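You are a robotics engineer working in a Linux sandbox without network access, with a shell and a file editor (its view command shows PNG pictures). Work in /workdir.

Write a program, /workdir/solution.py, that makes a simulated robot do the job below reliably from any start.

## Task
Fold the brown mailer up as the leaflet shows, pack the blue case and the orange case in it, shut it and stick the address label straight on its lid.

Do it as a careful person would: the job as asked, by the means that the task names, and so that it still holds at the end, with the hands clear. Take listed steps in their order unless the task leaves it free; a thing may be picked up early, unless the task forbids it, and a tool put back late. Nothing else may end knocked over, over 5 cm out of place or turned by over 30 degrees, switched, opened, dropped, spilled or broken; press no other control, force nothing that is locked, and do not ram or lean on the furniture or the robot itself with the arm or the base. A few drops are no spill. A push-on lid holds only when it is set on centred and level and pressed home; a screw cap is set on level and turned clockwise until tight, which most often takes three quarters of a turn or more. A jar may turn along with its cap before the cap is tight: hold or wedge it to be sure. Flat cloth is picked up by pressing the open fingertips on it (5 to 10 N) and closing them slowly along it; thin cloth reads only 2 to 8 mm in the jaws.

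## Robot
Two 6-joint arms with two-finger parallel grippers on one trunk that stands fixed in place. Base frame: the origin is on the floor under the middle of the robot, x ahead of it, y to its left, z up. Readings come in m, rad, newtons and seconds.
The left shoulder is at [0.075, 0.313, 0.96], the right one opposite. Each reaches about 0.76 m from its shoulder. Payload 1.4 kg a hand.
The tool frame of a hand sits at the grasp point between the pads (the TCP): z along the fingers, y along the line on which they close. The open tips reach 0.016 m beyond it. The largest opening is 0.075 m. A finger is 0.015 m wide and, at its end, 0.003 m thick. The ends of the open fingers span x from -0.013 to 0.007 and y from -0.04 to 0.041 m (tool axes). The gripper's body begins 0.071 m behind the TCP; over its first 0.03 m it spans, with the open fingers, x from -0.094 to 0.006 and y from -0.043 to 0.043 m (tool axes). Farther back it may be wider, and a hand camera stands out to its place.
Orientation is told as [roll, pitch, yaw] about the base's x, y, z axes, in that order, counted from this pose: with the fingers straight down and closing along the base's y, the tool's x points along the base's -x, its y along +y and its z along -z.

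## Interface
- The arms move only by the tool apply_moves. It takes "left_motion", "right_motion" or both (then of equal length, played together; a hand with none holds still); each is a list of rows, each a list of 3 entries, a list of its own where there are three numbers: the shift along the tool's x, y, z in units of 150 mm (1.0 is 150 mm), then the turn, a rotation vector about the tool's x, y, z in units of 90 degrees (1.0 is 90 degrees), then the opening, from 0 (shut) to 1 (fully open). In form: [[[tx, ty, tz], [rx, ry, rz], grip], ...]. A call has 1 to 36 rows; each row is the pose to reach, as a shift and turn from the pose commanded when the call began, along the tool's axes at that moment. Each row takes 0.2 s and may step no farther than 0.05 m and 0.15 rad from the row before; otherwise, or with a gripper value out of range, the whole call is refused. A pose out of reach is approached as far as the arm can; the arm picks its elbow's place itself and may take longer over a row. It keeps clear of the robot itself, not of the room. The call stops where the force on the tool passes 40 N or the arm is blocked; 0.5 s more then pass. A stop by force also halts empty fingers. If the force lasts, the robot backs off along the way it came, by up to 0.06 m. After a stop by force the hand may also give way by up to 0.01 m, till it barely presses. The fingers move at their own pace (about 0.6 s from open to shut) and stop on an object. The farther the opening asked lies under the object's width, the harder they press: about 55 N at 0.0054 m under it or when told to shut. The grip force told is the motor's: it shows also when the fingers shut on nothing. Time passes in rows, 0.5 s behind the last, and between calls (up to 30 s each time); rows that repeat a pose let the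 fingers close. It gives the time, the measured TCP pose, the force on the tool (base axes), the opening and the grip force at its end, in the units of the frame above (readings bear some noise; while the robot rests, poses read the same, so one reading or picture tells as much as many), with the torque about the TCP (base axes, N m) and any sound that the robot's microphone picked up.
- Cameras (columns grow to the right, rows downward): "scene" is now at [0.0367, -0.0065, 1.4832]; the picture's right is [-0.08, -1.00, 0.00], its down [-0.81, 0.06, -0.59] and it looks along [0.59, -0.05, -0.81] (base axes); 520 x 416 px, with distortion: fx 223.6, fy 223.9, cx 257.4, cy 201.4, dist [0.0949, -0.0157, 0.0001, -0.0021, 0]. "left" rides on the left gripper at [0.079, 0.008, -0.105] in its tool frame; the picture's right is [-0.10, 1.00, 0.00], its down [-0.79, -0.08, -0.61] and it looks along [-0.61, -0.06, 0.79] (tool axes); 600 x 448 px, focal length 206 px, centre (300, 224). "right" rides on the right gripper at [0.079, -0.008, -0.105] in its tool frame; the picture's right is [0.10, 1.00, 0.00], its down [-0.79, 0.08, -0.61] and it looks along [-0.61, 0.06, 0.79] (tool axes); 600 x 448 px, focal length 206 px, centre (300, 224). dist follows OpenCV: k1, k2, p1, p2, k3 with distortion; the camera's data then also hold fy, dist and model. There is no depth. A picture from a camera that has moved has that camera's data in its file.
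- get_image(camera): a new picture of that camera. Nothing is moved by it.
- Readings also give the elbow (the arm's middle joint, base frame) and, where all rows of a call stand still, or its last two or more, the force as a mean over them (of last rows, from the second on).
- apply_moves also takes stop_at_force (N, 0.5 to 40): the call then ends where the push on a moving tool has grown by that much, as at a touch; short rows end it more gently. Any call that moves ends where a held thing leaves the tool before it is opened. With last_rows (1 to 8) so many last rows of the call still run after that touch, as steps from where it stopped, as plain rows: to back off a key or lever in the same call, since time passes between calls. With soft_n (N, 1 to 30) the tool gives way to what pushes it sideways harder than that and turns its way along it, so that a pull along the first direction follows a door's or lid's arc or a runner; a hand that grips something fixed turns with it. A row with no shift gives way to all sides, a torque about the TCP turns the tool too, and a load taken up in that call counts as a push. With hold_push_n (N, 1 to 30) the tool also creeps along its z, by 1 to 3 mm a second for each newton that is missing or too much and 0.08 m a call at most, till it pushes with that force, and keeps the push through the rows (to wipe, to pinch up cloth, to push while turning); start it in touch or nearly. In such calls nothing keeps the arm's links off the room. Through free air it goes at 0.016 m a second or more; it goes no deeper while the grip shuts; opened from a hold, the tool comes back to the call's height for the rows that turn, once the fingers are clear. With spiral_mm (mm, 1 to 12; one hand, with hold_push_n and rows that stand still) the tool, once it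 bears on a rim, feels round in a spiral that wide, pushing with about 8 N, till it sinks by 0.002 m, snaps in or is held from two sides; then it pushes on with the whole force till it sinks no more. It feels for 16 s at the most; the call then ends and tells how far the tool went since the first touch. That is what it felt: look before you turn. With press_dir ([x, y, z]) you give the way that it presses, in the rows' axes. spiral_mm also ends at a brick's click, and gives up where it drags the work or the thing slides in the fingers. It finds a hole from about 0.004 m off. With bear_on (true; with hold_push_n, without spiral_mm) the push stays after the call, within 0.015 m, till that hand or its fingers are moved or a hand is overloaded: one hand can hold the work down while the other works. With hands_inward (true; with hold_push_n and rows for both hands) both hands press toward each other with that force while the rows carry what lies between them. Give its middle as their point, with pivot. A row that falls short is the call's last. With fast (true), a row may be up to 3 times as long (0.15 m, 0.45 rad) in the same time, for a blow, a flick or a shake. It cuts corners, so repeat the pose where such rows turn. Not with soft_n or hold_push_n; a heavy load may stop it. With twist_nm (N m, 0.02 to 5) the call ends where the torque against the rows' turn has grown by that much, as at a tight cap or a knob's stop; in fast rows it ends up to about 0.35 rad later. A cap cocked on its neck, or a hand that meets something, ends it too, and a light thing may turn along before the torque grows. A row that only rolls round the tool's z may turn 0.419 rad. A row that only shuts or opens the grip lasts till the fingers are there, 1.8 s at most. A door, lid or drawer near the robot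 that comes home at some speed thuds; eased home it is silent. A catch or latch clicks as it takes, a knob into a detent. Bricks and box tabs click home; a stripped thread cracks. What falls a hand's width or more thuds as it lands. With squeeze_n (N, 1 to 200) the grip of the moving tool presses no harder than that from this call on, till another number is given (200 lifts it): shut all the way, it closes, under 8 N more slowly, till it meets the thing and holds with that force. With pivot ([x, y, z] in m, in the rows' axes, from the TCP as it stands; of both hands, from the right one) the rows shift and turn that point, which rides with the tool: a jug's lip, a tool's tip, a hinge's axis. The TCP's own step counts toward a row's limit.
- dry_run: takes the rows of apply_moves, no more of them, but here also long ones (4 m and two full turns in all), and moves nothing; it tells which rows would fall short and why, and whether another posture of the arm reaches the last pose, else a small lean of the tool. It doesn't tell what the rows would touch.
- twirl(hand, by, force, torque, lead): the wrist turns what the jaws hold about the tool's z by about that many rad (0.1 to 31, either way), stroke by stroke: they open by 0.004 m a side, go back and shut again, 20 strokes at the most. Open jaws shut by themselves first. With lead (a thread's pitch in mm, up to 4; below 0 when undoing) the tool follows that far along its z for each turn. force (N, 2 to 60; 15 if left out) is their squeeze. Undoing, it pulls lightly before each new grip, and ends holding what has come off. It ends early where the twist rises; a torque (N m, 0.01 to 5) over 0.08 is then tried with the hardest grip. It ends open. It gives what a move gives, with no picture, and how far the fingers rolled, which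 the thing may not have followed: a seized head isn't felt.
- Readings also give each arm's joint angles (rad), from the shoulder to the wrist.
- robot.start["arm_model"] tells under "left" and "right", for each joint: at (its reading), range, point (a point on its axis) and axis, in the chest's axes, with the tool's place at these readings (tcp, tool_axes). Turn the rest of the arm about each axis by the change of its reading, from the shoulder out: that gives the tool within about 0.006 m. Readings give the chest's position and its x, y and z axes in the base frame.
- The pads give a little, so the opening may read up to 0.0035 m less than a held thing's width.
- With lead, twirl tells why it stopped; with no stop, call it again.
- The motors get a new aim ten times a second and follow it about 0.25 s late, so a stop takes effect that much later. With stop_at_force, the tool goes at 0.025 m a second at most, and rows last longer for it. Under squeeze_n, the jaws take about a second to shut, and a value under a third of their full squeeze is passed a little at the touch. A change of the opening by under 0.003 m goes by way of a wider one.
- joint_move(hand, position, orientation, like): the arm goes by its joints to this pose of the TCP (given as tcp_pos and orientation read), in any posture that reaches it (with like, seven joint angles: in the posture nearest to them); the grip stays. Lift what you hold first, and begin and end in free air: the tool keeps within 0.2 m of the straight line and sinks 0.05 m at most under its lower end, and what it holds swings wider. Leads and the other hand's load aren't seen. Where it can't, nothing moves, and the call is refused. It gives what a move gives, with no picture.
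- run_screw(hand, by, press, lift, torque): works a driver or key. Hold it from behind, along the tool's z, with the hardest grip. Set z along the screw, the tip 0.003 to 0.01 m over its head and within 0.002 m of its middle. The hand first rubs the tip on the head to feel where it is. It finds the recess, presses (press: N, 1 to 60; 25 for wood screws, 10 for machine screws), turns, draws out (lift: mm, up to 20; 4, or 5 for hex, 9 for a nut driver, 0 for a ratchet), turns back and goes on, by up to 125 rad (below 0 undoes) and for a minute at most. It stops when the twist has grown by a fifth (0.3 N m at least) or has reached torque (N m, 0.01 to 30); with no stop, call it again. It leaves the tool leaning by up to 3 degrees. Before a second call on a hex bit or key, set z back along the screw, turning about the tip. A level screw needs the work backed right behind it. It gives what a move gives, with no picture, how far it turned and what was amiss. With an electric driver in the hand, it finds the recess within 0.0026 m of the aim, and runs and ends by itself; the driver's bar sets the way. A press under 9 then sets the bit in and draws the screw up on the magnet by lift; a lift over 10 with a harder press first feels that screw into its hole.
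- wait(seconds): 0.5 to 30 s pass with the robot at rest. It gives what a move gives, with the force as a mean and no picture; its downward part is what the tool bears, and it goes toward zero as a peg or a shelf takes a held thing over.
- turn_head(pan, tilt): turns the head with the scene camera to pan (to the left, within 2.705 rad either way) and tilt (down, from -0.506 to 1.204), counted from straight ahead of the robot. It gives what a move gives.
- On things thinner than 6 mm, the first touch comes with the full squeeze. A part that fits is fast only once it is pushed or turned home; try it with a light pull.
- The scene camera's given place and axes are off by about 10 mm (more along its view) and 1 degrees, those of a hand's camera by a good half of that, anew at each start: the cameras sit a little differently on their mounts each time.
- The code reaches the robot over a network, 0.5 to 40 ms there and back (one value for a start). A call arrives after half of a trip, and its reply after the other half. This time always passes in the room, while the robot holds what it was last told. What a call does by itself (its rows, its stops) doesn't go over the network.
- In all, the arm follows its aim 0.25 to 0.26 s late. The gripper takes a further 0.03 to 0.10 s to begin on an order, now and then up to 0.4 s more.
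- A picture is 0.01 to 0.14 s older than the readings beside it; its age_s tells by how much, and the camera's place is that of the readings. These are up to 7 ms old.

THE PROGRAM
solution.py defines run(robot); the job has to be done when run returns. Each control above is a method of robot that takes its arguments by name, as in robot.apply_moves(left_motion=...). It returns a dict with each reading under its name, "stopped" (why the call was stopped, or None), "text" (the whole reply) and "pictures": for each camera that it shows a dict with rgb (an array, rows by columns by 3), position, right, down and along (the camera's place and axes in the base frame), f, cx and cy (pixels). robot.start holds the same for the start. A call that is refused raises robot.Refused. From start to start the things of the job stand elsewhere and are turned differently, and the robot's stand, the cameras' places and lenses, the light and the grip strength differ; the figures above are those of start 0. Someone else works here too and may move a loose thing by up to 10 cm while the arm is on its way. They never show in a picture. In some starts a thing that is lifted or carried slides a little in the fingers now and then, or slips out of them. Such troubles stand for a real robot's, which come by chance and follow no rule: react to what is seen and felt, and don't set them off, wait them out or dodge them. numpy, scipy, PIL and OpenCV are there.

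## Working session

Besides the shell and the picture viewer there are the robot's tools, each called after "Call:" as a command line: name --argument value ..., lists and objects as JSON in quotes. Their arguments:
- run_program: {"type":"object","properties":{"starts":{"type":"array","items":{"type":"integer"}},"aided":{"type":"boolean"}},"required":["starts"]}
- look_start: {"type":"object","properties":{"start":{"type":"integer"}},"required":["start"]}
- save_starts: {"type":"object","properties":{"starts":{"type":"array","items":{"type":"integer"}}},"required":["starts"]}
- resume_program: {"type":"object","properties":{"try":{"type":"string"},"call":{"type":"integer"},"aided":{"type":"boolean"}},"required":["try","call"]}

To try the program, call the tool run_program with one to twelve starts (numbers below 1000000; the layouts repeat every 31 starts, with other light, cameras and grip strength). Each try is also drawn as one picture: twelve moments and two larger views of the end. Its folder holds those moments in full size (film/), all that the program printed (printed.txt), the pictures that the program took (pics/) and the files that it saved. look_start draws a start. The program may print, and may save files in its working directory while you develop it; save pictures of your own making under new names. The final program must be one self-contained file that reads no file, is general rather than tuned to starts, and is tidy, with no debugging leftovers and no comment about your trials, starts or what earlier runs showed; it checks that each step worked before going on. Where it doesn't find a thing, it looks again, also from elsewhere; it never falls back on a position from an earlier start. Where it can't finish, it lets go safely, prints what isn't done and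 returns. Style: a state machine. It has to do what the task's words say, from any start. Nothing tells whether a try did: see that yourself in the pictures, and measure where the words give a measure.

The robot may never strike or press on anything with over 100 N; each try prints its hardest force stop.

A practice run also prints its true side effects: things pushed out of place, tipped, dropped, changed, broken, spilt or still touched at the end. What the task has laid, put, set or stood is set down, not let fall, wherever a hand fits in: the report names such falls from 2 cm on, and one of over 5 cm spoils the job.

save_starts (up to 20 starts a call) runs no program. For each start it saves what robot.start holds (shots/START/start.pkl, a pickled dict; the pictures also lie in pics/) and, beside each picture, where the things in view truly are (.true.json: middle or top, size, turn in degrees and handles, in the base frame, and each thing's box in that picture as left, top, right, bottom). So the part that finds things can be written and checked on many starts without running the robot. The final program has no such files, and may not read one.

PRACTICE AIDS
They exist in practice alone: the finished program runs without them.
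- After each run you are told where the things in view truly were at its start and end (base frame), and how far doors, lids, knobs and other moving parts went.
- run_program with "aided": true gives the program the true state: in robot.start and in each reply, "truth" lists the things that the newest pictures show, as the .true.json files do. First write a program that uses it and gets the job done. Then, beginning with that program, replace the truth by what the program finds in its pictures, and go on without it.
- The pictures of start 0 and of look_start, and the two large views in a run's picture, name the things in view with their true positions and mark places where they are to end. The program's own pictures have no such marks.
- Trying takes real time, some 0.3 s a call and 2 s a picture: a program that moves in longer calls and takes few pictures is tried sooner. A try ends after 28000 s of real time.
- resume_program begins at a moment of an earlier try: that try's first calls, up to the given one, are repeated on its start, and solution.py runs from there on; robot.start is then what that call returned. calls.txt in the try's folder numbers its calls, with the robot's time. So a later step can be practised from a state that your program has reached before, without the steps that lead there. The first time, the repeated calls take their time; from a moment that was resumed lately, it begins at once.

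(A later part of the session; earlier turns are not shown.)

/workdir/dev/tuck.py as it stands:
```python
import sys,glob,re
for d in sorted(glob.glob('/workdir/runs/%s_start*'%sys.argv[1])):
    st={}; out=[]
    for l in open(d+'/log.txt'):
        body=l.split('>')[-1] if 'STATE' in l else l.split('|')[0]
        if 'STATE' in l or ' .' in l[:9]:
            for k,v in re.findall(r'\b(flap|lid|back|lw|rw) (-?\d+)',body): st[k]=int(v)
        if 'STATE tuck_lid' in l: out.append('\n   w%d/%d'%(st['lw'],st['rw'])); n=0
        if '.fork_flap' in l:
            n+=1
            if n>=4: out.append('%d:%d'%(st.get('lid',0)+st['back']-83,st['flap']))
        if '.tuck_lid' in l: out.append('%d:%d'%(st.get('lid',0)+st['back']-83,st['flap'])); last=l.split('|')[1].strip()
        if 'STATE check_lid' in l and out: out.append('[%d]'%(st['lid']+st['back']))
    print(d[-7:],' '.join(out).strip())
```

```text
truly, at the start (base frame, m): brown mailer middle [0.527, -0.126, 0.741], turned 13.0 degrees; blue case middle [0.359, 0.137, 0.748], turned -65.0 degrees; brown mailer inside top [0.526, -0.122, 0.743], turned 13.0 degrees; orange case middle [0.415, 0.305, 0.748], turned -175.0 degrees; address label middle [0.414, -0.359, 0.815], turned -78.0 degrees; brown mailer left inner wall middle [0.36, -0.165, 0.741], turned to -0.0 degrees (shut 90.0, open 0.0); brown mailer left wall top middle [0.389, -0.158, 0.741], turned to -0.0 degrees (shut 90.0, open 0.0); brown mailer left outer wall middle [0.419, -0.151, 0.741], turned to -0.0 degrees (shut 90.0, open 0.0); brown mailer left front ear middle [0.445, -0.222, 0.741], turned to -0.0 degrees (shut 90.0, open 0.0); label feeder middle [0.461, -0.349, 0.777], turned -78.0 degrees; brown mailer left back ear middle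 [0.411, -0.075, 0.741], turned to 0.0 degrees (shut 90.0, open 0.0); brown mailer left lid wing middle [0.403, 0.002, 0.741], turned to 0.0 degrees (shut 90.0, open 0.0); brown mailer front wall middle [0.544, -0.201, 0.741], turned to 0.0 degrees (shut 90.0, open 0.0); brown mailer tuck flap middle [0.476, 0.092, 0.741], turned to -0.0 degrees (shut 90.0, open 0.0); brown mailer back wall middle [0.51, -0.051, 0.741], turned to -0.0 degrees (shut 90.0, open 0.0); brown mailer lid middle [0.493, 0.023, 0.741], turned to -0.0 degrees (shut 90.0, open 0.0)
truly, at the end (base frame, m): brown mailer middle [0.483, 0.06, 0.741], turned -83.0 degrees; address label middle [0.487, 0.045, 0.796], turned -84.0 degrees; yellow lead middle [0.363, 0.462, 0.743]; label feeder middle [0.461, -0.349, 0.777], turned -78.0 degrees; green lead middle [0.447, 0.462, 0.743]; yellow plug middle [0.34, 0.588, 0.747], turned 5.0 degrees; yellow plug middle [0.386, 0.588, 0.747], turned 1.0 degrees; green plug middle [0.424, 0.588, 0.747], turned 178.0 degrees; brown mailer left wall top middle [0.474, 0.14, 0.797], turned to 80.8 degrees (shut 90.0, open 0.0); brown mailer left front ear middle [0.442, 0.136, 0.77], turned to 89.8 degrees (shut 90.0, open 0.0); brown mailer left outer wall middle [0.473, 0.143, 0.769], turned to 89.5 degrees (shut 90.0, open 0.0); brown mailer left inner wall middle [0.474, 0.136, 0.771], turned to 98.3 degrees (shut 90.0, open 0.0); green knurled adaptor middle [0.51, -0.725, 0.767], turned -90.0 degrees; brown mailer front wall middle [0.43, 0.054, 0.768], turned to 81.4 degrees (shut 90.0, open 0.0); brown mailer lid middle [0.484, 0.06, 0.794], turned to 91.4 degrees (shut 90.0, open 0.0)
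truly, parts that move: brown mailer left inner wall turns from 90 (shut) to 0 (open) degrees: -0 at the start, -2.8 to 110.7 on the way, 98.3 at the end; brown mailer left wall top turns from 90 (shut) to 0 (open) degrees: -0 at the start, -2 to 91.7 on the way, 80.8 at the end; brown mailer left outer wall turns from 90 (shut) to 0 (open) degrees: -0 at the start, -0 to 90.5 on the way, 89.5 at the end; brown mailer left front ear turns from 90 (shut) to 0 (open) degrees: -0 at the start, -0.9 to 151.5 on the way, 89.8 at the end; brown mailer left back ear turns from 90 (shut) to 0 (open) degrees: 0 at the start, -5.2 to 159 on the way, 89.4 at the end; brown mailer left lid wing turns from 90 (shut) to 0 (open) degrees: 0 at the start, -0.1 to 172 on the way, 99.5 at the end; brown mailer front wall turns from 90 (shut) to 0 (open) degrees: 0 at the start, -2.4 to 88 on the way, 81.4 at the end; brown mailer tuck flap turns from 90 (shut) to 0 (open) degrees: -0 at the start, -0 to 116.9 on the way, 87.9 at the end

start 50: the program ran to its end; ended at 925 s after 499 calls; force stops 0; side effects: none; picture: runs/119_start50/film.png
truly, at the start (base frame, m): brown mailer middle [0.336, 0.004, 0.741], turned -102.0 degrees; blue case middle [0.596, 0.038, 0.748], turned -116.0 degrees; brown mailer inside top [0.34, 0.003, 0.743], turned -102.0 degrees; orange case middle [0.451, 0.257, 0.748], turned -117.0 degrees; address label middle [0.559, -0.373, 0.815], turned -75.0 degrees; brown mailer right outer wall middle [0.313, -0.104, 0.741], turned to -0.0 degrees (shut 90.0, open 0.0); brown mailer right wall top middle [0.307, -0.135, 0.741], turned to -0.0 degrees (shut 90.0, open 0.0); brown mailer right inner wall middle [0.3, -0.164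, 0.741], turned to -0.0 degrees (shut 90.0, open 0.0); brown mailer right front ear middle [0.241, -0.079, 0.741], turned to -0.0 degrees (shut 90.0, open 0.0); brown mailer right back ear middle [0.389, -0.111, 0.741], turned to 0.0 degrees (shut 90.0, open 0.0); brown mailer front wall middle [0.261, 0.02, 0.741], turned to 0.0 degrees (shut 90.0, open 0.0); brown mailer left front ear middle [0.284, 0.119, 0.741], turned to -0.0 degrees (shut 90.0, open 0.0); brown mailer back wall middle [0.412, -0.012, 0.741], turned to -0.0 degrees (shut 90.0, open 0.0); brown mailer left wall top middle [0.366, 0.143, 0.741], turned to -0.0 degrees (shut 90.0, open 0.0); brown mailer left outer wall middle [0.36, 0.113, 0.741], turned to -0.0 degrees (shut 90.0, open 0.0); brown mailer left inner wall middle [0.372, 0.172, 0.741], turned to -0.0 degrees (shut 90.0, open 0.0)
truly, at the end (base frame, m): brown mailer middle [0.455, 0.06, 0.741], turned -82.0 degrees; address label middle [0.458, 0.041, 0.796], turned -82.0 degrees; yellow lead middle [0.313, 0.412, 0.743]; green lead middle [0.397, 0.412, 0.743]; yellow plug middle [0.29, 0.538, 0.747], turned 5.0 degrees; yellow plug middle [0.336, 0.538, 0.747], turned 1.0 degrees; green plug middle [0.374, 0.538, 0.747], turned 177.0 degrees; green plug middle [0.42, 0.538, 0.747], turned 1.0 degrees; brown mailer left wall top middle [0.444, 0.139, 0.797], turned to 79.0 degrees (shut 90.0, open 0.0); brown mailer left front ear middle [0.412, 0.135, 0.771], turned to 89.8 degrees (shut 90.0, open 0.0); label feeder middle [0.605, -0.36, 0.777], turned -75.0 degrees; brown mailer left outer wall middle [0.443, 0.143, 0.769], turned to 89.6 degrees (shut 90.0, open 0.0); brown mailer left inner wall middle [0.444, 0.136,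 0.771], turned to 100.2 degrees (shut 90.0, open 0.0); brown mailer lid middle [0.455, 0.06, 0.794], turned to 91.4 degrees (shut 90.0, open 0.0); brown mailer front wall middle [0.402, 0.052, 0.768], turned to 81.1 degrees (shut 90.0, open 0.0); brown mailer tuck flap middle [0.408, 0.053, 0.768], turned to 87.9 degrees (shut 90.0, open 0.0)
truly, parts that move: brown mailer right outer wall turns from 90 (shut) to 0 (open) degrees: -0 at the start, -1.5 to 91.4 on the way, 89.6 at the end; brown mailer right wall top turns from 90 (shut) to 0 (open) degrees: -0 at the start, -0 to 84.9 on the way, 77.9 at the end; brown mailer right inner wall turns from 90 (shut) to 0 (open) degrees: -0 at the start, -0 to 111.5 on the way, 101.2 at the end; brown mailer right front ear turns from 90 (shut) to 0 (open) degrees: -0 at the start, -0 to 152.2 on the way, 89.8 at the end; brown mailer right back ear turns from 90 (shut) to 0 (open) degrees: 0 at the start, -5 to 154.1 on the way, 89.4 at the end; brown mailer front wall turns from 90 (shut) to 0 (open) degrees: 0 at the start, -4.2 to 86.7 on the way, 81.1 at the end; brown mailer left front ear turns from 90 (shut) to 0 (open) degrees: -0 at the start, -0.8 to 161.2 on the way, 89.8 at the end; brown mailer back wall turns from 90 (shut) to 0 (open) degrees: -0 at the start, -0 to 139.9 on the way, 91.4 at the end

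start 54: the program ran to its end; ended at 839 s after 450 calls; force stops 0; side effects: none; picture: runs/119_start54/film.png
truly, at the start (base frame, m): brown mailer middle [0.432, -0.005, 0.741], turned -152.0 degrees; blue case middle [0.268, 0.223, 0.748], turned 119.0 degrees; brown mailer inside top [0.434, -0.008, 0.743], turned -152.0 degrees; orange case middle [0.384, 0.299, 0.748], turned -47.0 degrees; address label middle [0.343, -0.311, 0.815], turned -87.0 degrees; brown mailer right wall top middle [0.307, -0.072, 0.741], turned to -0.0 degrees (shut 90.0, open 0.0); brown mailer right inner wall middle [0.281, -0.086, 0.741], turned to -0.0 degrees (shut 90.0, open 0.0); brown mailer right outer wall middle [0.335, -0.057, 0.741], turned to -0.0 degrees (shut 90.0, open 0.0); brown mailer right back ear middle [0.379, -0.119, 0.741], turned to 0.0 degrees (shut 90.0, open 0.0); brown mailer front wall middle [0.396, 0.063, 0.741], turned to 0.0 degrees (shut 90.0, open 0.0); brown mailer right front ear middle [0.307, 0.014, 0.741], turned to -0.0 degrees (shut 90.0, open 0.0); brown mailer right lid wing middle [0.424, -0.183, 0.741], turned to 0.0 degrees (shut 90.0, open 0.0); brown mailer left front ear middle [0.485, 0.11, 0.741], turned to -0.0 degrees (shut 90.0, open 0.0); brown mailer back wall middle [0.469, -0.072, 0.741], turned to -0.0 degrees (shut 90.0, open 0.0); label feeder middle [0.391, -0.308, 0.777], turned -87.0 degrees; brown mailer lid middle [0.505, -0.139, 0.741], turned to -0.0 degrees (shut 90.0, open 0.0)
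truly, at the end (base frame, m): brown mailer middle [0.464, 0.066, 0.741], turned -81.0 degrees; address label middle [0.471, 0.048, 0.796], turned -80.0 degrees; label feeder middle [0.391, -0.308, 0.777], turned -87.0 degrees; yellow lead middle [0.263, 0.512, 0.743]; green lead middle [0.347, 0.512, 0.743]; yellow plug middle [0.286, 0.638, 0.747], turned 1.0 degrees; green plug middle [0.324, 0.638, 0.747], turned 177.0 degrees; yellow plug middle [0.24, 0.638, 0.747], turned 5.0 degrees; green plug middle [0.37, 0.638, 0.747], turned 1.0 degrees; green knurled adaptor middle [0.41, -0.675, 0.767], turned -90.0 degrees; brown mailer left wall top middle [0.451, 0.146, 0.797], turned to 84.4 degrees (shut 90.0, open 0.0); brown mailer left front ear middle [0.419, 0.14, 0.77], turned to 89.8 degrees (shut 90.0, open 0.0); brown mailer left outer wall middle [0.45, 0.149, 0.769], turned to 89.5 degrees (shut 90.0, open 0.0); brown mailer left inner wall middle [0.451, 0.142, 0.77], turned to 94.8 degrees (shut 90.0, open 0.0); yellow knurled adaptor middle [0.53, -0.675, 0.767], turned -90.0 degrees; fittings board middle [0.5, -0.705, 0.748], turned -90.0 degrees
truly, parts that move: brown mailer right wall top turns from 90 (shut) to 0 (open) degrees: -0 at the start, -0 to 87.6 on the way, 78.2 at the end; brown mailer right inner wall turns from 90 (shut) to 0 (open) degrees: -0 at the start, -0 to 112.3 on the way, 100.9 at the end; brown mailer right outer wall turns from 90 (shut) to 0 (open) degrees: -0 at the start, -1.8 to 91.3 on the way, 89.6 at the end; brown mailer right back ear turns from 90 (shut) to 0 (open) degrees: 0 at the start, -5.2 to 155.7 on the way, 89.4 at the end; brown mailer front wall turns from 90 (shut) to 0 (open) degrees: 0 at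 the start, -5.8 to 86.5 on the way, 81.8 at the end; brown mailer right front ear turns from 90 (shut) to 0 (open) degrees: -0 at the start, -0 to 157.3 on the way, 89.4 at the end; brown mailer right lid wing turns from 90 (shut) to 0 (open) degrees: 0 at the start, 0 to 172 on the way, 100.1 at the end; brown mailer left front ear turns from 90 (shut) to 0 (open) degrees: -0 at the start, -1.2 to 149 on the way, 89.8 at the end

start 58: the program ran to its end; ended at 931 s after 498 calls; force stops 1, the hardest at 40 N; side effects: none; picture: runs/119_start58/film.png
truly, at the start (base frame, m): brown mailer middle [0.511, 0.059, 0.741], turned 54.0 degrees; blue case middle [0.613, 0.385, 0.748], turned -84.0 degrees; brown mailer inside top [0.508, 0.061, 0.743], turned 54.0 degrees; orange case middle [0.416, 0.34, 0.748], turned -35.0 degrees; address label middle [0.546, -0.186, 0.815], turned -93.0 degrees; brown mailer tuck flap middle [0.329, 0.189, 0.741], turned to -0.0 degrees (shut 90.0, open 0.0); brown mailer left inner wall middle [0.411, -0.081, 0.741], turned to -0.0 degrees (shut 90.0, open 0.0); brown mailer lid middle [0.387, 0.148, 0.741], turned to -0.0 degrees (shut 90.0, open 0.0); brown mailer left wall top middle [0.428, -0.057, 0.741], turned to -0.0 degrees (shut 90.0, open 0.0); brown mailer left back ear middle [0.391, 0.02, 0.741], turned to 0.0 degrees (shut 90.0, open 0.0); brown mailer right lid wing middle [0.441, 0.222, 0.741], turned to 0.0 degrees (shut 90.0, open 0.0); brown mailer left outer wall middle [0.446, -0.032, 0.741], turned to -0.0 degrees (shut 90.0, open 0.0); brown mailer left lid wing middle [0.333, 0.073, 0.741], turned to 0.0 degrees (shut 90.0, open 0.0); brown mailer back wall middle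 [0.448, 0.104, 0.741], turned to -0.0 degrees (shut 90.0, open 0.0); brown mailer left front ear middle [0.513, -0.068, 0.741], turned to -0.0 degrees (shut 90.0, open 0.0); brown mailer right back ear middle [0.509, 0.185, 0.741], turned to 0.0 degrees (shut 90.0, open 0.0)
truly, at the end (base frame, m): brown mailer middle [0.46, 0.078, 0.741], turned -79.0 degrees; orange case middle [0.466, 0.049, 0.751], turned -79.0 degrees; address label middle [0.468, 0.058, 0.807], turned -78.0 degrees; yellow lead middle [0.363, 0.612, 0.743]; green lead middle [0.447, 0.612, 0.743]; brown mailer left wall top middle [0.444, 0.156, 0.797], turned to 82.3 degrees (shut 90.0, open 0.0); green knurled adaptor middle [0.51, -0.575, 0.767], turned -90.0 degrees; brown mailer left front ear middle [0.412, 0.15, 0.77], turned to 89.8 degrees (shut 90.0, open 0.0); brown mailer left outer wall middle [0.443, 0.159, 0.769], turned to 89.5 degrees (shut 90.0, open 0.0); brown mailer left lid wing middle [0.443, 0.145, 0.786], turned to 97.7 degrees (shut 90.0, open 0.0); brown mailer left inner wall middle [0.444, 0.152, 0.771], turned to 96.9 degrees (shut 90.0, open 0.0); yellow plug middle [0.34, 0.738, 0.747], turned 5.0 degrees; brown mailer tuck flap middle [0.413, 0.068, 0.79], turned to 95.6 degrees (shut 90.0, open 0.0); yellow plug middle [0.386, 0.738, 0.747], turned 1.0 degrees; brown mailer lid middle [0.461, 0.078, 0.805], turned to 77.8 degrees (shut 90.0, open 0.0); green plug middle [0.424, 0.738, 0.747], turned 177.0 degrees
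truly, parts that move: brown mailer tuck flap turns from 90 (shut) to 0 (open) degrees: -0 at the start, -0 to 132.4 on the way, 95.6 at the end; brown mailer left inner wall turns from 90 (shut) to 0 (open) degrees: -0 at the start, -4.8 to 110.7 on the way, 96.9 at the end; brown mailer lid turns from 90 (shut) to 0 (open) degrees: -0 at the start, -1.6 to 91.4 on the way, 77.8 at the end; brown mailer left wall top turns from 90 (shut) to 0 (open) degrees: -0 at the start, -3.4 to 95.1 on the way, 82.3 at the end; brown mailer left back ear turns from 90 (shut) to 0 (open) degrees: 0 at the start, -5.2 to 162.9 on the way, 89.4 at the end; brown mailer right lid wing turns from 90 (shut) to 0 (open) degrees: 0 at the start, 0 to 158.5 on the way, 91.8 at the end; brown mailer left outer wall turns from 90 (shut) to 0 (open) degrees: -0 at the start, -0 to 90.5 on the way, 89.5 at the end; brown mailer left lid wing turns from 90 (shut) to 0 (open) degrees: 0 at the start, 0 to 169.5 on the way, 97.7 at the end

start 59: the program ran to its end; ended at 942 s after 523 calls; force stops 0; side effects: none; picture: runs/119_start59/film.png
truly, at the start (base frame, m): brown mailer middle [0.41, 0.01, 0.741], turned -9.0 degrees; blue case middle [0.451, 0.341, 0.748], turned 56.0 degrees; brown mailer inside top [0.411, 0.014, 0.743], turned -9.0 degrees; orange case middle [0.282, 0.292, 0.748], turned -108.0 degrees; address label middle [0.358, -0.259, 0.815], turned -66.0 degrees; brown mailer left lid wing middle [0.343, 0.175, 0.741], turned to 0.0 degrees (shut 90.0, open 0.0); brown mailer left back ear middle [0.321, 0.1, 0.741], turned to 0.0 degrees (shut 90.0, open 0.0); brown mailer lid middle [0.433, 0.161, 0.741], turned to -0.0 degrees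 (shut 90.0, open 0.0); brown mailer tuck flap middle [0.444, 0.232, 0.741], turned to -0.0 degrees (shut 90.0, open 0.0); brown mailer back wall middle [0.422, 0.087, 0.741], turned to -0.0 degrees (shut 90.0, open 0.0); brown mailer left front ear middle [0.298, -0.049, 0.741], turned to -0.0 degrees (shut 90.0, open 0.0); brown mailer left wall top middle [0.27, 0.032, 0.741], turned to -0.0 degrees (shut 90.0, open 0.0); brown mailer left outer wall middle [0.3, 0.027, 0.741], turned to -0.0 degrees (shut 90.0, open 0.0); brown mailer left inner wall middle [0.24, 0.037, 0.741], turned to -0.0 degrees (shut 90.0, open 0.0); brown mailer front wall middle [0.398, -0.065, 0.741], turned to 0.0 degrees (shut 90.0, open 0.0); brown mailer right lid wing middle [0.524, 0.148, 0.741], turned to 0.0 degrees (shut 90.0, open 0.0)
truly, at the end (base frame, m): brown mailer middle [0.455, -0.002, 0.741], turned -66.0 degrees; blue case middle [0.465, -0.028, 0.751], turned 114.0 degrees; brown mailer inside top [0.459, 0.0, 0.743], turned -66.0 degrees; orange case middle [0.437, 0.027, 0.751], turned -65.0 degrees; address label middle [0.358, -0.259, 0.815], turned -66.0 degrees; yellow lead middle [0.263, 0.562, 0.743]; green lead middle [0.347, 0.562, 0.743]; label feeder middle [0.402, -0.239, 0.777], turned -66.0 degrees; green knurled adaptor middle [0.41, -0.625, 0.767], turned -90.0 degrees; yellow plug middle [0.286, 0.688, 0.747], turned 1.0 degrees; green plug middle [0.324, 0.688, 0.747], turned 178.0 degrees; green plug middle [0.37, 0.688, 0.747], turned 1.0 degrees; yellow knurled adaptor middle [0.53, -0.625, 0.767], turned -90.0 degrees; fittings board middle [0.5, -0.655, 0.748], turned -90.0 degrees; brown mailer left lid wing middle [0.448, 0.071, 0.842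], turned to 97.8 degrees (shut 90.0, open 0.0); brown mailer left wall top middle [0.422, 0.071, 0.797], turned to 78.9 degrees (shut 90.0, open 0.0)
truly, parts that move: brown mailer left lid wing turns from 90 (shut) to 0 (open) degrees: 0 at the start, -0.1 to 170.2 on the way, 97.8 at the end; brown mailer left back ear turns from 90 (shut) to 0 (open) degrees: 0 at the start, -5.2 to 156.1 on the way, 89.4 at the end; brown mailer lid turns from 90 (shut) to 0 (open) degrees: -0 at the start, -3.1 to 22 on the way, 8.6 at the end; brown mailer tuck flap turns from 90 (shut) to 0 (open) degrees: -0 at the start, -0 to 110 on the way, 61.6 at the end; brown mailer back wall turns from 90 (shut) to 0 (open) degrees: -0 at the start, -0 to 140.4 on the way, 91.4 at the end; brown mailer left front ear turns from 90 (shut) to 0 (open) degrees: -0 at the start, -1.4 to 153.4 on the way, 89.8 at the end; brown mailer left wall top turns from 90 (shut) to 0 (open) degrees: -0 at the start, -3.5 to 91.7 on the way, 78.9 at the end; brown mailer left outer wall turns from 90 (shut) to 0 (open) degrees: -0 at the start, -0 to 90.5 on the way, 89.6 at the end
Stopped, as the mailer doesn't look as it should. Not done: lid, label.

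start 60: the program ran to its end; ended at 910 s after 505 calls; force stops 0; side effects: none; picture: runs/119_start60/film.png
truly, at the start (base frame, m): brown mailer middle [0.488, 0.121, 0.741], turned 65.0 degrees; blue case middle [0.614, 0.378, 0.748], turned 27.0 degrees; brown mailer inside top [0.484, 0.123, 0.743], turned 65.0 degrees; orange case middle [0.405, 0.376, 0.748], turned 143.0 degrees; address label middle [0.503, -0.231, 0.815], turned -59.0 degrees; brown mailer right lid wing middle [0.387, 0.268, 0.741], turned to 0.0 degrees (shut 90.0, open 0.0); brown mailer tuck flap middle [0.284, 0.215, 0.741], turned to -0.0 degrees (shut 90.0, open 0.0); brown mailer left lid wing middle [0.31, 0.101, 0.741], turned to 0.0 degrees (shut 90.0, open 0.0); brown mailer lid middle [0.349, 0.185, 0.741], turned to -0.0 degrees (shut 90.0, open 0.0); brown mailer left back ear middle [0.377, 0.061, 0.741], turned to 0.0 degrees (shut 90.0, open 0.0); brown mailer left inner wall middle [0.416, -0.035, 0.741], turned to -0.0 degrees (shut 90.0, open 0.0); brown mailer right back ear middle [0.461, 0.245, 0.741], turned to 0.0 degrees (shut 90.0, open 0.0); brown mailer left wall top middle [0.428, -0.008, 0.741], turned to -0.0 degrees (shut 90.0, open 0.0); brown mailer back wall middle [0.417, 0.153, 0.741], turned to -0.0 degrees (shut 90.0, open 0.0); brown mailer left outer wall middle [0.441, 0.02, 0.741], turned to -0.0 degrees (shut 90.0, open 0.0); brown mailer right outer wall middle [0.534, 0.222, 0.741], turned to -0.0 degrees (shut 90.0, open 0.0)
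truly, at the end (base frame, m): brown mailer middle [0.468, 0.062, 0.741], turned -81.0 degrees; address label middle [0.476, 0.044, 0.796], turned -79.0 degrees; yellow lead middle [0.363, 0.562, 0.743]; green lead middle [0.447, 0.562, 0.743]; yellow plug middle [0.34, 0.688, 0.747], turned 5.0 degrees; brown mailer left wall top middle [0.455, 0.141, 0.797], turned to 81.7 degrees (shut 90.0, open 0.0); yellow plug middle [0.386, 0.688, 0.747], turned 1.0 degrees; green knurled adaptor middle [0.51, -0.625, 0.767], turned -90.0 degrees; brown mailer left front ear middle [0.424, 0.136, 0.77], turned to 89.8 degrees (shut 90.0, open 0.0); green plug middle [0.424, 0.688, 0.747], turned 178.0 degrees; brown mailer left outer wall middle [0.455, 0.145, 0.769], turned to 89.5 degrees (shut 90.0, open 0.0); brown mailer left inner wall middle [0.456, 0.138, 0.771], turned to 97.5 degrees (shut 90.0, open 0.0); label feeder middle [0.545, -0.207, 0.777], turned -59.0 degrees; green plug middle [0.47, 0.688, 0.747], turned 1.0 degrees; brown mailer lid middle [0.469, 0.062, 0.794], turned to 91.4 degrees (shut 90.0, open 0.0)
truly, parts that move: brown mailer right lid wing turns from 90 (shut) to 0 (open) degrees: 0 at the start, -0.1 to 160.6 on the way, 93.3 at the end; brown mailer tuck flap turns from 90 (shut) to 0 (open) degrees: -0 at the start, -0 to 116.6 on the way, 87.9 at the end; brown mailer left lid wing turns from 90 (shut) to 0 (open) degrees: 0 at the start, -0.1 to 170.2 on the way, 98.4 at the end; brown mailer lid turns from 90 (shut) to 0 (open) degrees: -0 at the start, -3.3 to 91.4 on the way, 91.4 at the end; brown mailer left back ear turns from 90 (shut) to 0 (open) degrees: 0 at the start, -5.2 to 158.5 on the way, 89.4 at the end; brown mailer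 left inner wall turns from 90 (shut) to 0 (open) degrees: -0 at the start, -4.2 to 106.9 on the way, 97.5 at the end; brown mailer right back ear turns from 90 (shut) to 0 (open) degrees: 0 at the start, -5.4 to 156.3 on the way, 89.4 at the end; brown mailer left wall top turns from 90 (shut) to 0 (open) degrees: -0 at the start, -3.3 to 91.9 on the way, 81.7 at the end
```

```bash
cd /workdir && ls && wc -l src/*.py && python dev/tuck.py 119 && ./trb 119
```

```text
__pycache__
dev
l
mk.sh
my
old
pics
runs
shots
solution.py
src
src_bak_0015
src_bak_1710
src_bak_1850
src_bak_1935
src_bak_2020
src_bak_2045
src_bak_2100
src_bak_2200
start0
trb
   114 src/a_geom.py
   196 src/b_rig.py
   180 src/c_model.py
   121 src/d_plan.py
   275 src/e_see.py
   252 src/f_cell.py
   152 src/g_poses.py
   237 src/h_layout.py
   355 src/i_skills.py
   718 src/j_job.py
  2600 total
start35 w97/98 15:112 12:119 17:119 26:119 37:119 46:119 59:114 74:109 82:109 78:103 87:96 [182] [182]
start39 w96/99 16:105 16:109 8:116 17:116 27:116 39:116 49:116 60:116 71:116 78:116 78:104 91:92 [182] [182]
start41 w100/100 13:110 13:116 18:116 27:116 36:116 48:113 59:113 75:104 82:104 78:99 92:93 [182] [182]
start44 w92/100 11:108 11:112 16:112 23:112 32:112 44:114 55:114 69:110 79:106 79:97 84:97 [182] [182]
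start46 w99/92 9:108 9:108 20:108 27:111 36:111 44:116 54:116 71:110 79:110 79:100 83:97 [182] [182]
start48 w100/100 13:111 13:117 18:117 25:117 34:117 46:117 57:117 72:114 81:114 78:105 85:96 [182] [182]
start50 w100/100 12:108 12:112 18:112 22:112 32:112 42:117 54:117 68:113 77:113 77:99 87:95 [182] [182]
start51 w99/92 13:110 10:116 16:116 24:116 35:116 46:116 57:112 74:105 81:105 78:99 85:96 [182] [182]
start54 w100/100 10:108 12:114 16:114 22:114 31:114 44:117 54:117 67:117 77:114 77:100 91:94 [182] [182]
start58 w98/92 13:111 13:111 17:111 22:121 29:126 37:130 46:130 59:130 68:130 76:116 88:94 [177] [174] [169]
start59 w98/100 0:62 0:42 4:46 8:49 15:49 17:56 22:62 30:66
start60 w99/93 13:111 10:111 18:111 26:111 36:114 48:114 58:114 73:111 82:104 78:97 91:94 [182] [182]
== 35:  894 DONE back 91 flap 88 front 82 lbe 89 lfe 90 li 96 lo 90 lt 84 lw 97 lid 91 rbe 89 rfe 90 ri 96 ro 90 rt 83 rw 98  label [18.9  1.8 55. ] turn 0.000 tilt 3 [0.794, 0.798]
 191 a move was stopped: stopped in row 2 right hand: the force on the tool passed its limit at 40 N the readings are from after t
== 39:  907 DONE back 91 flap 88 front 82 lbe 89 lfe 90 li 97 lo 90 lt 82 lw 96 lid 91 rbe 89 rfe 90 ri 99 ro 90 rt 80 rw 99  label [22.1  3.3 55. ] turn 4.000 tilt 3 [0.794, 0.798]
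 164 Movedthe left hand missed the orange case [clear_cases, move_case, take_case
 228 a move was stopped: stopped in row 2 right hand: the force on the tool passed its limit at 40 N the readings are from after t
== 41:  869 DONE back 91 flap 88 front 82 lbe 89 lfe 90 li 96 lo 90 lt 83 lw 99 lid 91 rbe 89 rfe 90 ri 99 ro 90 rt 80 rw 100  label [23.4  7.4 55. ] turn 1.000 tilt 3 [0.794, 0.798]
 196 a move was stopped: stopped in row 12 right hand: the force on the tool passed its limit at 40 N the readings are from after 
== 44:  879 DONE back 91 flap 88 front 82 lbe 89 lfe 90 li 97 lo 90 lt 83 lw 92 lid 91 rbe 89 rfe 90 ri 98 ro 90 rt 81 rw 100  label [19.3  1.7 55. ] turn -1.000 tilt 3 [0.794, 0.798]
== 46:  780 DONE back 91 flap 88 front 82 lbe 89 lfe 90 li 95 lo 90 lt 84 lw 99 lid 91 rbe 89 rfe 90 ri 98 ro 90 rt 81 rw 92  label [ 19.3 -12.2  55. ] turn -1.000 tilt 3 [0.794, 0.798]
== 48:  924 DONE back 91 flap 88 front 81 lbe 89 lfe 90 li 98 lo 90 lt 81 lw 100 lid 91 rbe 89 rfe 90 ri 100 ro 90 rt 79 rw 100  label [15.4  2.1 55. ] turn -1.000 tilt 3 [0.794, 0.798]
 618 Movedthe left hand missed the orange case [pack, pack_case, take_case
== 50:  925 DONE back 91 flap 88 front 81 lbe 89 lfe 90 li 100 lo 90 lt 79 lw 100 lid 91 rbe 89 rfe 90 ri 101 ro 90 rt 78 rw 100  label [19.2  0.3 55. ] turn 0.000 tilt 3 [0.794, 0.798]
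 545 "the tab of the right side didnt click home" [seat_side
== 51:  838 DONE back 91 flap 88 front 82 lbe 89 lfe 90 li 97 lo 90 lt 82 lw 99 lid 91 rbe 89 rfe 90 ri 100 ro 90 rt 79 rw 92  label [19.7  3.  55. ] turn 0.000 tilt 3 [0.794, 0.798]
== 54:  839 DONE back 91 flap 88 front 82 lbe 89 lfe 90 li 95 lo 90 lt 84 lw 100 lid 91 rbe 89 rfe 89 ri 101 ro 90 rt 78 rw 100  label [18.9  4.1 55. ] turn 1.000 tilt 3 [0.794, 0.798]
== 58:  931 DONE back 91 flap 96 front 82 lbe 89 lfe 90 li 97 lo 90 lt 82 lw 98 lid 78 rbe 89 rfe 90 ri 100 ro 90 rt 79 rw 92  label [ 22.1 -10.1  62. ] turn -3.000 tilt 6 [0.799, 0.807]
 149 Movedthe orange case has been moved [clear_cases, move_case, take_case, check_case
 248 a move was stopped: stopped in row 2 right hand: the force on the tool passed its limit at 40 N the readings are from after t
== 59:  941 GAVE UP  941 DONE back 91 flap 62 front 81 lbe 89 lfe 90 li 100 lo 90 lt 79 lw 98 lid 9 rbe 89 rfe 89 ri 100 ro 90 rt 80 rw 100  
 801 "the lids wings dont stay folded" [fold_wings
 934 the lid catches on the box [tuck_lid
 941 "the mailer doesnt look as it should" [review_box, measure
 941 "the mailer doesnt look as it should" [review_box, measure
 941 "the mailer doesnt look as it should" [review_box, measure
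 941 "the mailer doesnt look as it should" [review_box, measure
== 60:  910 DONE back 91 flap 88 front 81 lbe 89 lfe 90 li 98 lo 90 lt 82 lw 98 lid 91 rbe 89 rfe 90 ri 101 ro 90 rt 78 rw 93  label [19.6  1.3 55. ] turn 0.000 tilt 3 [0.794, 0.799]
```

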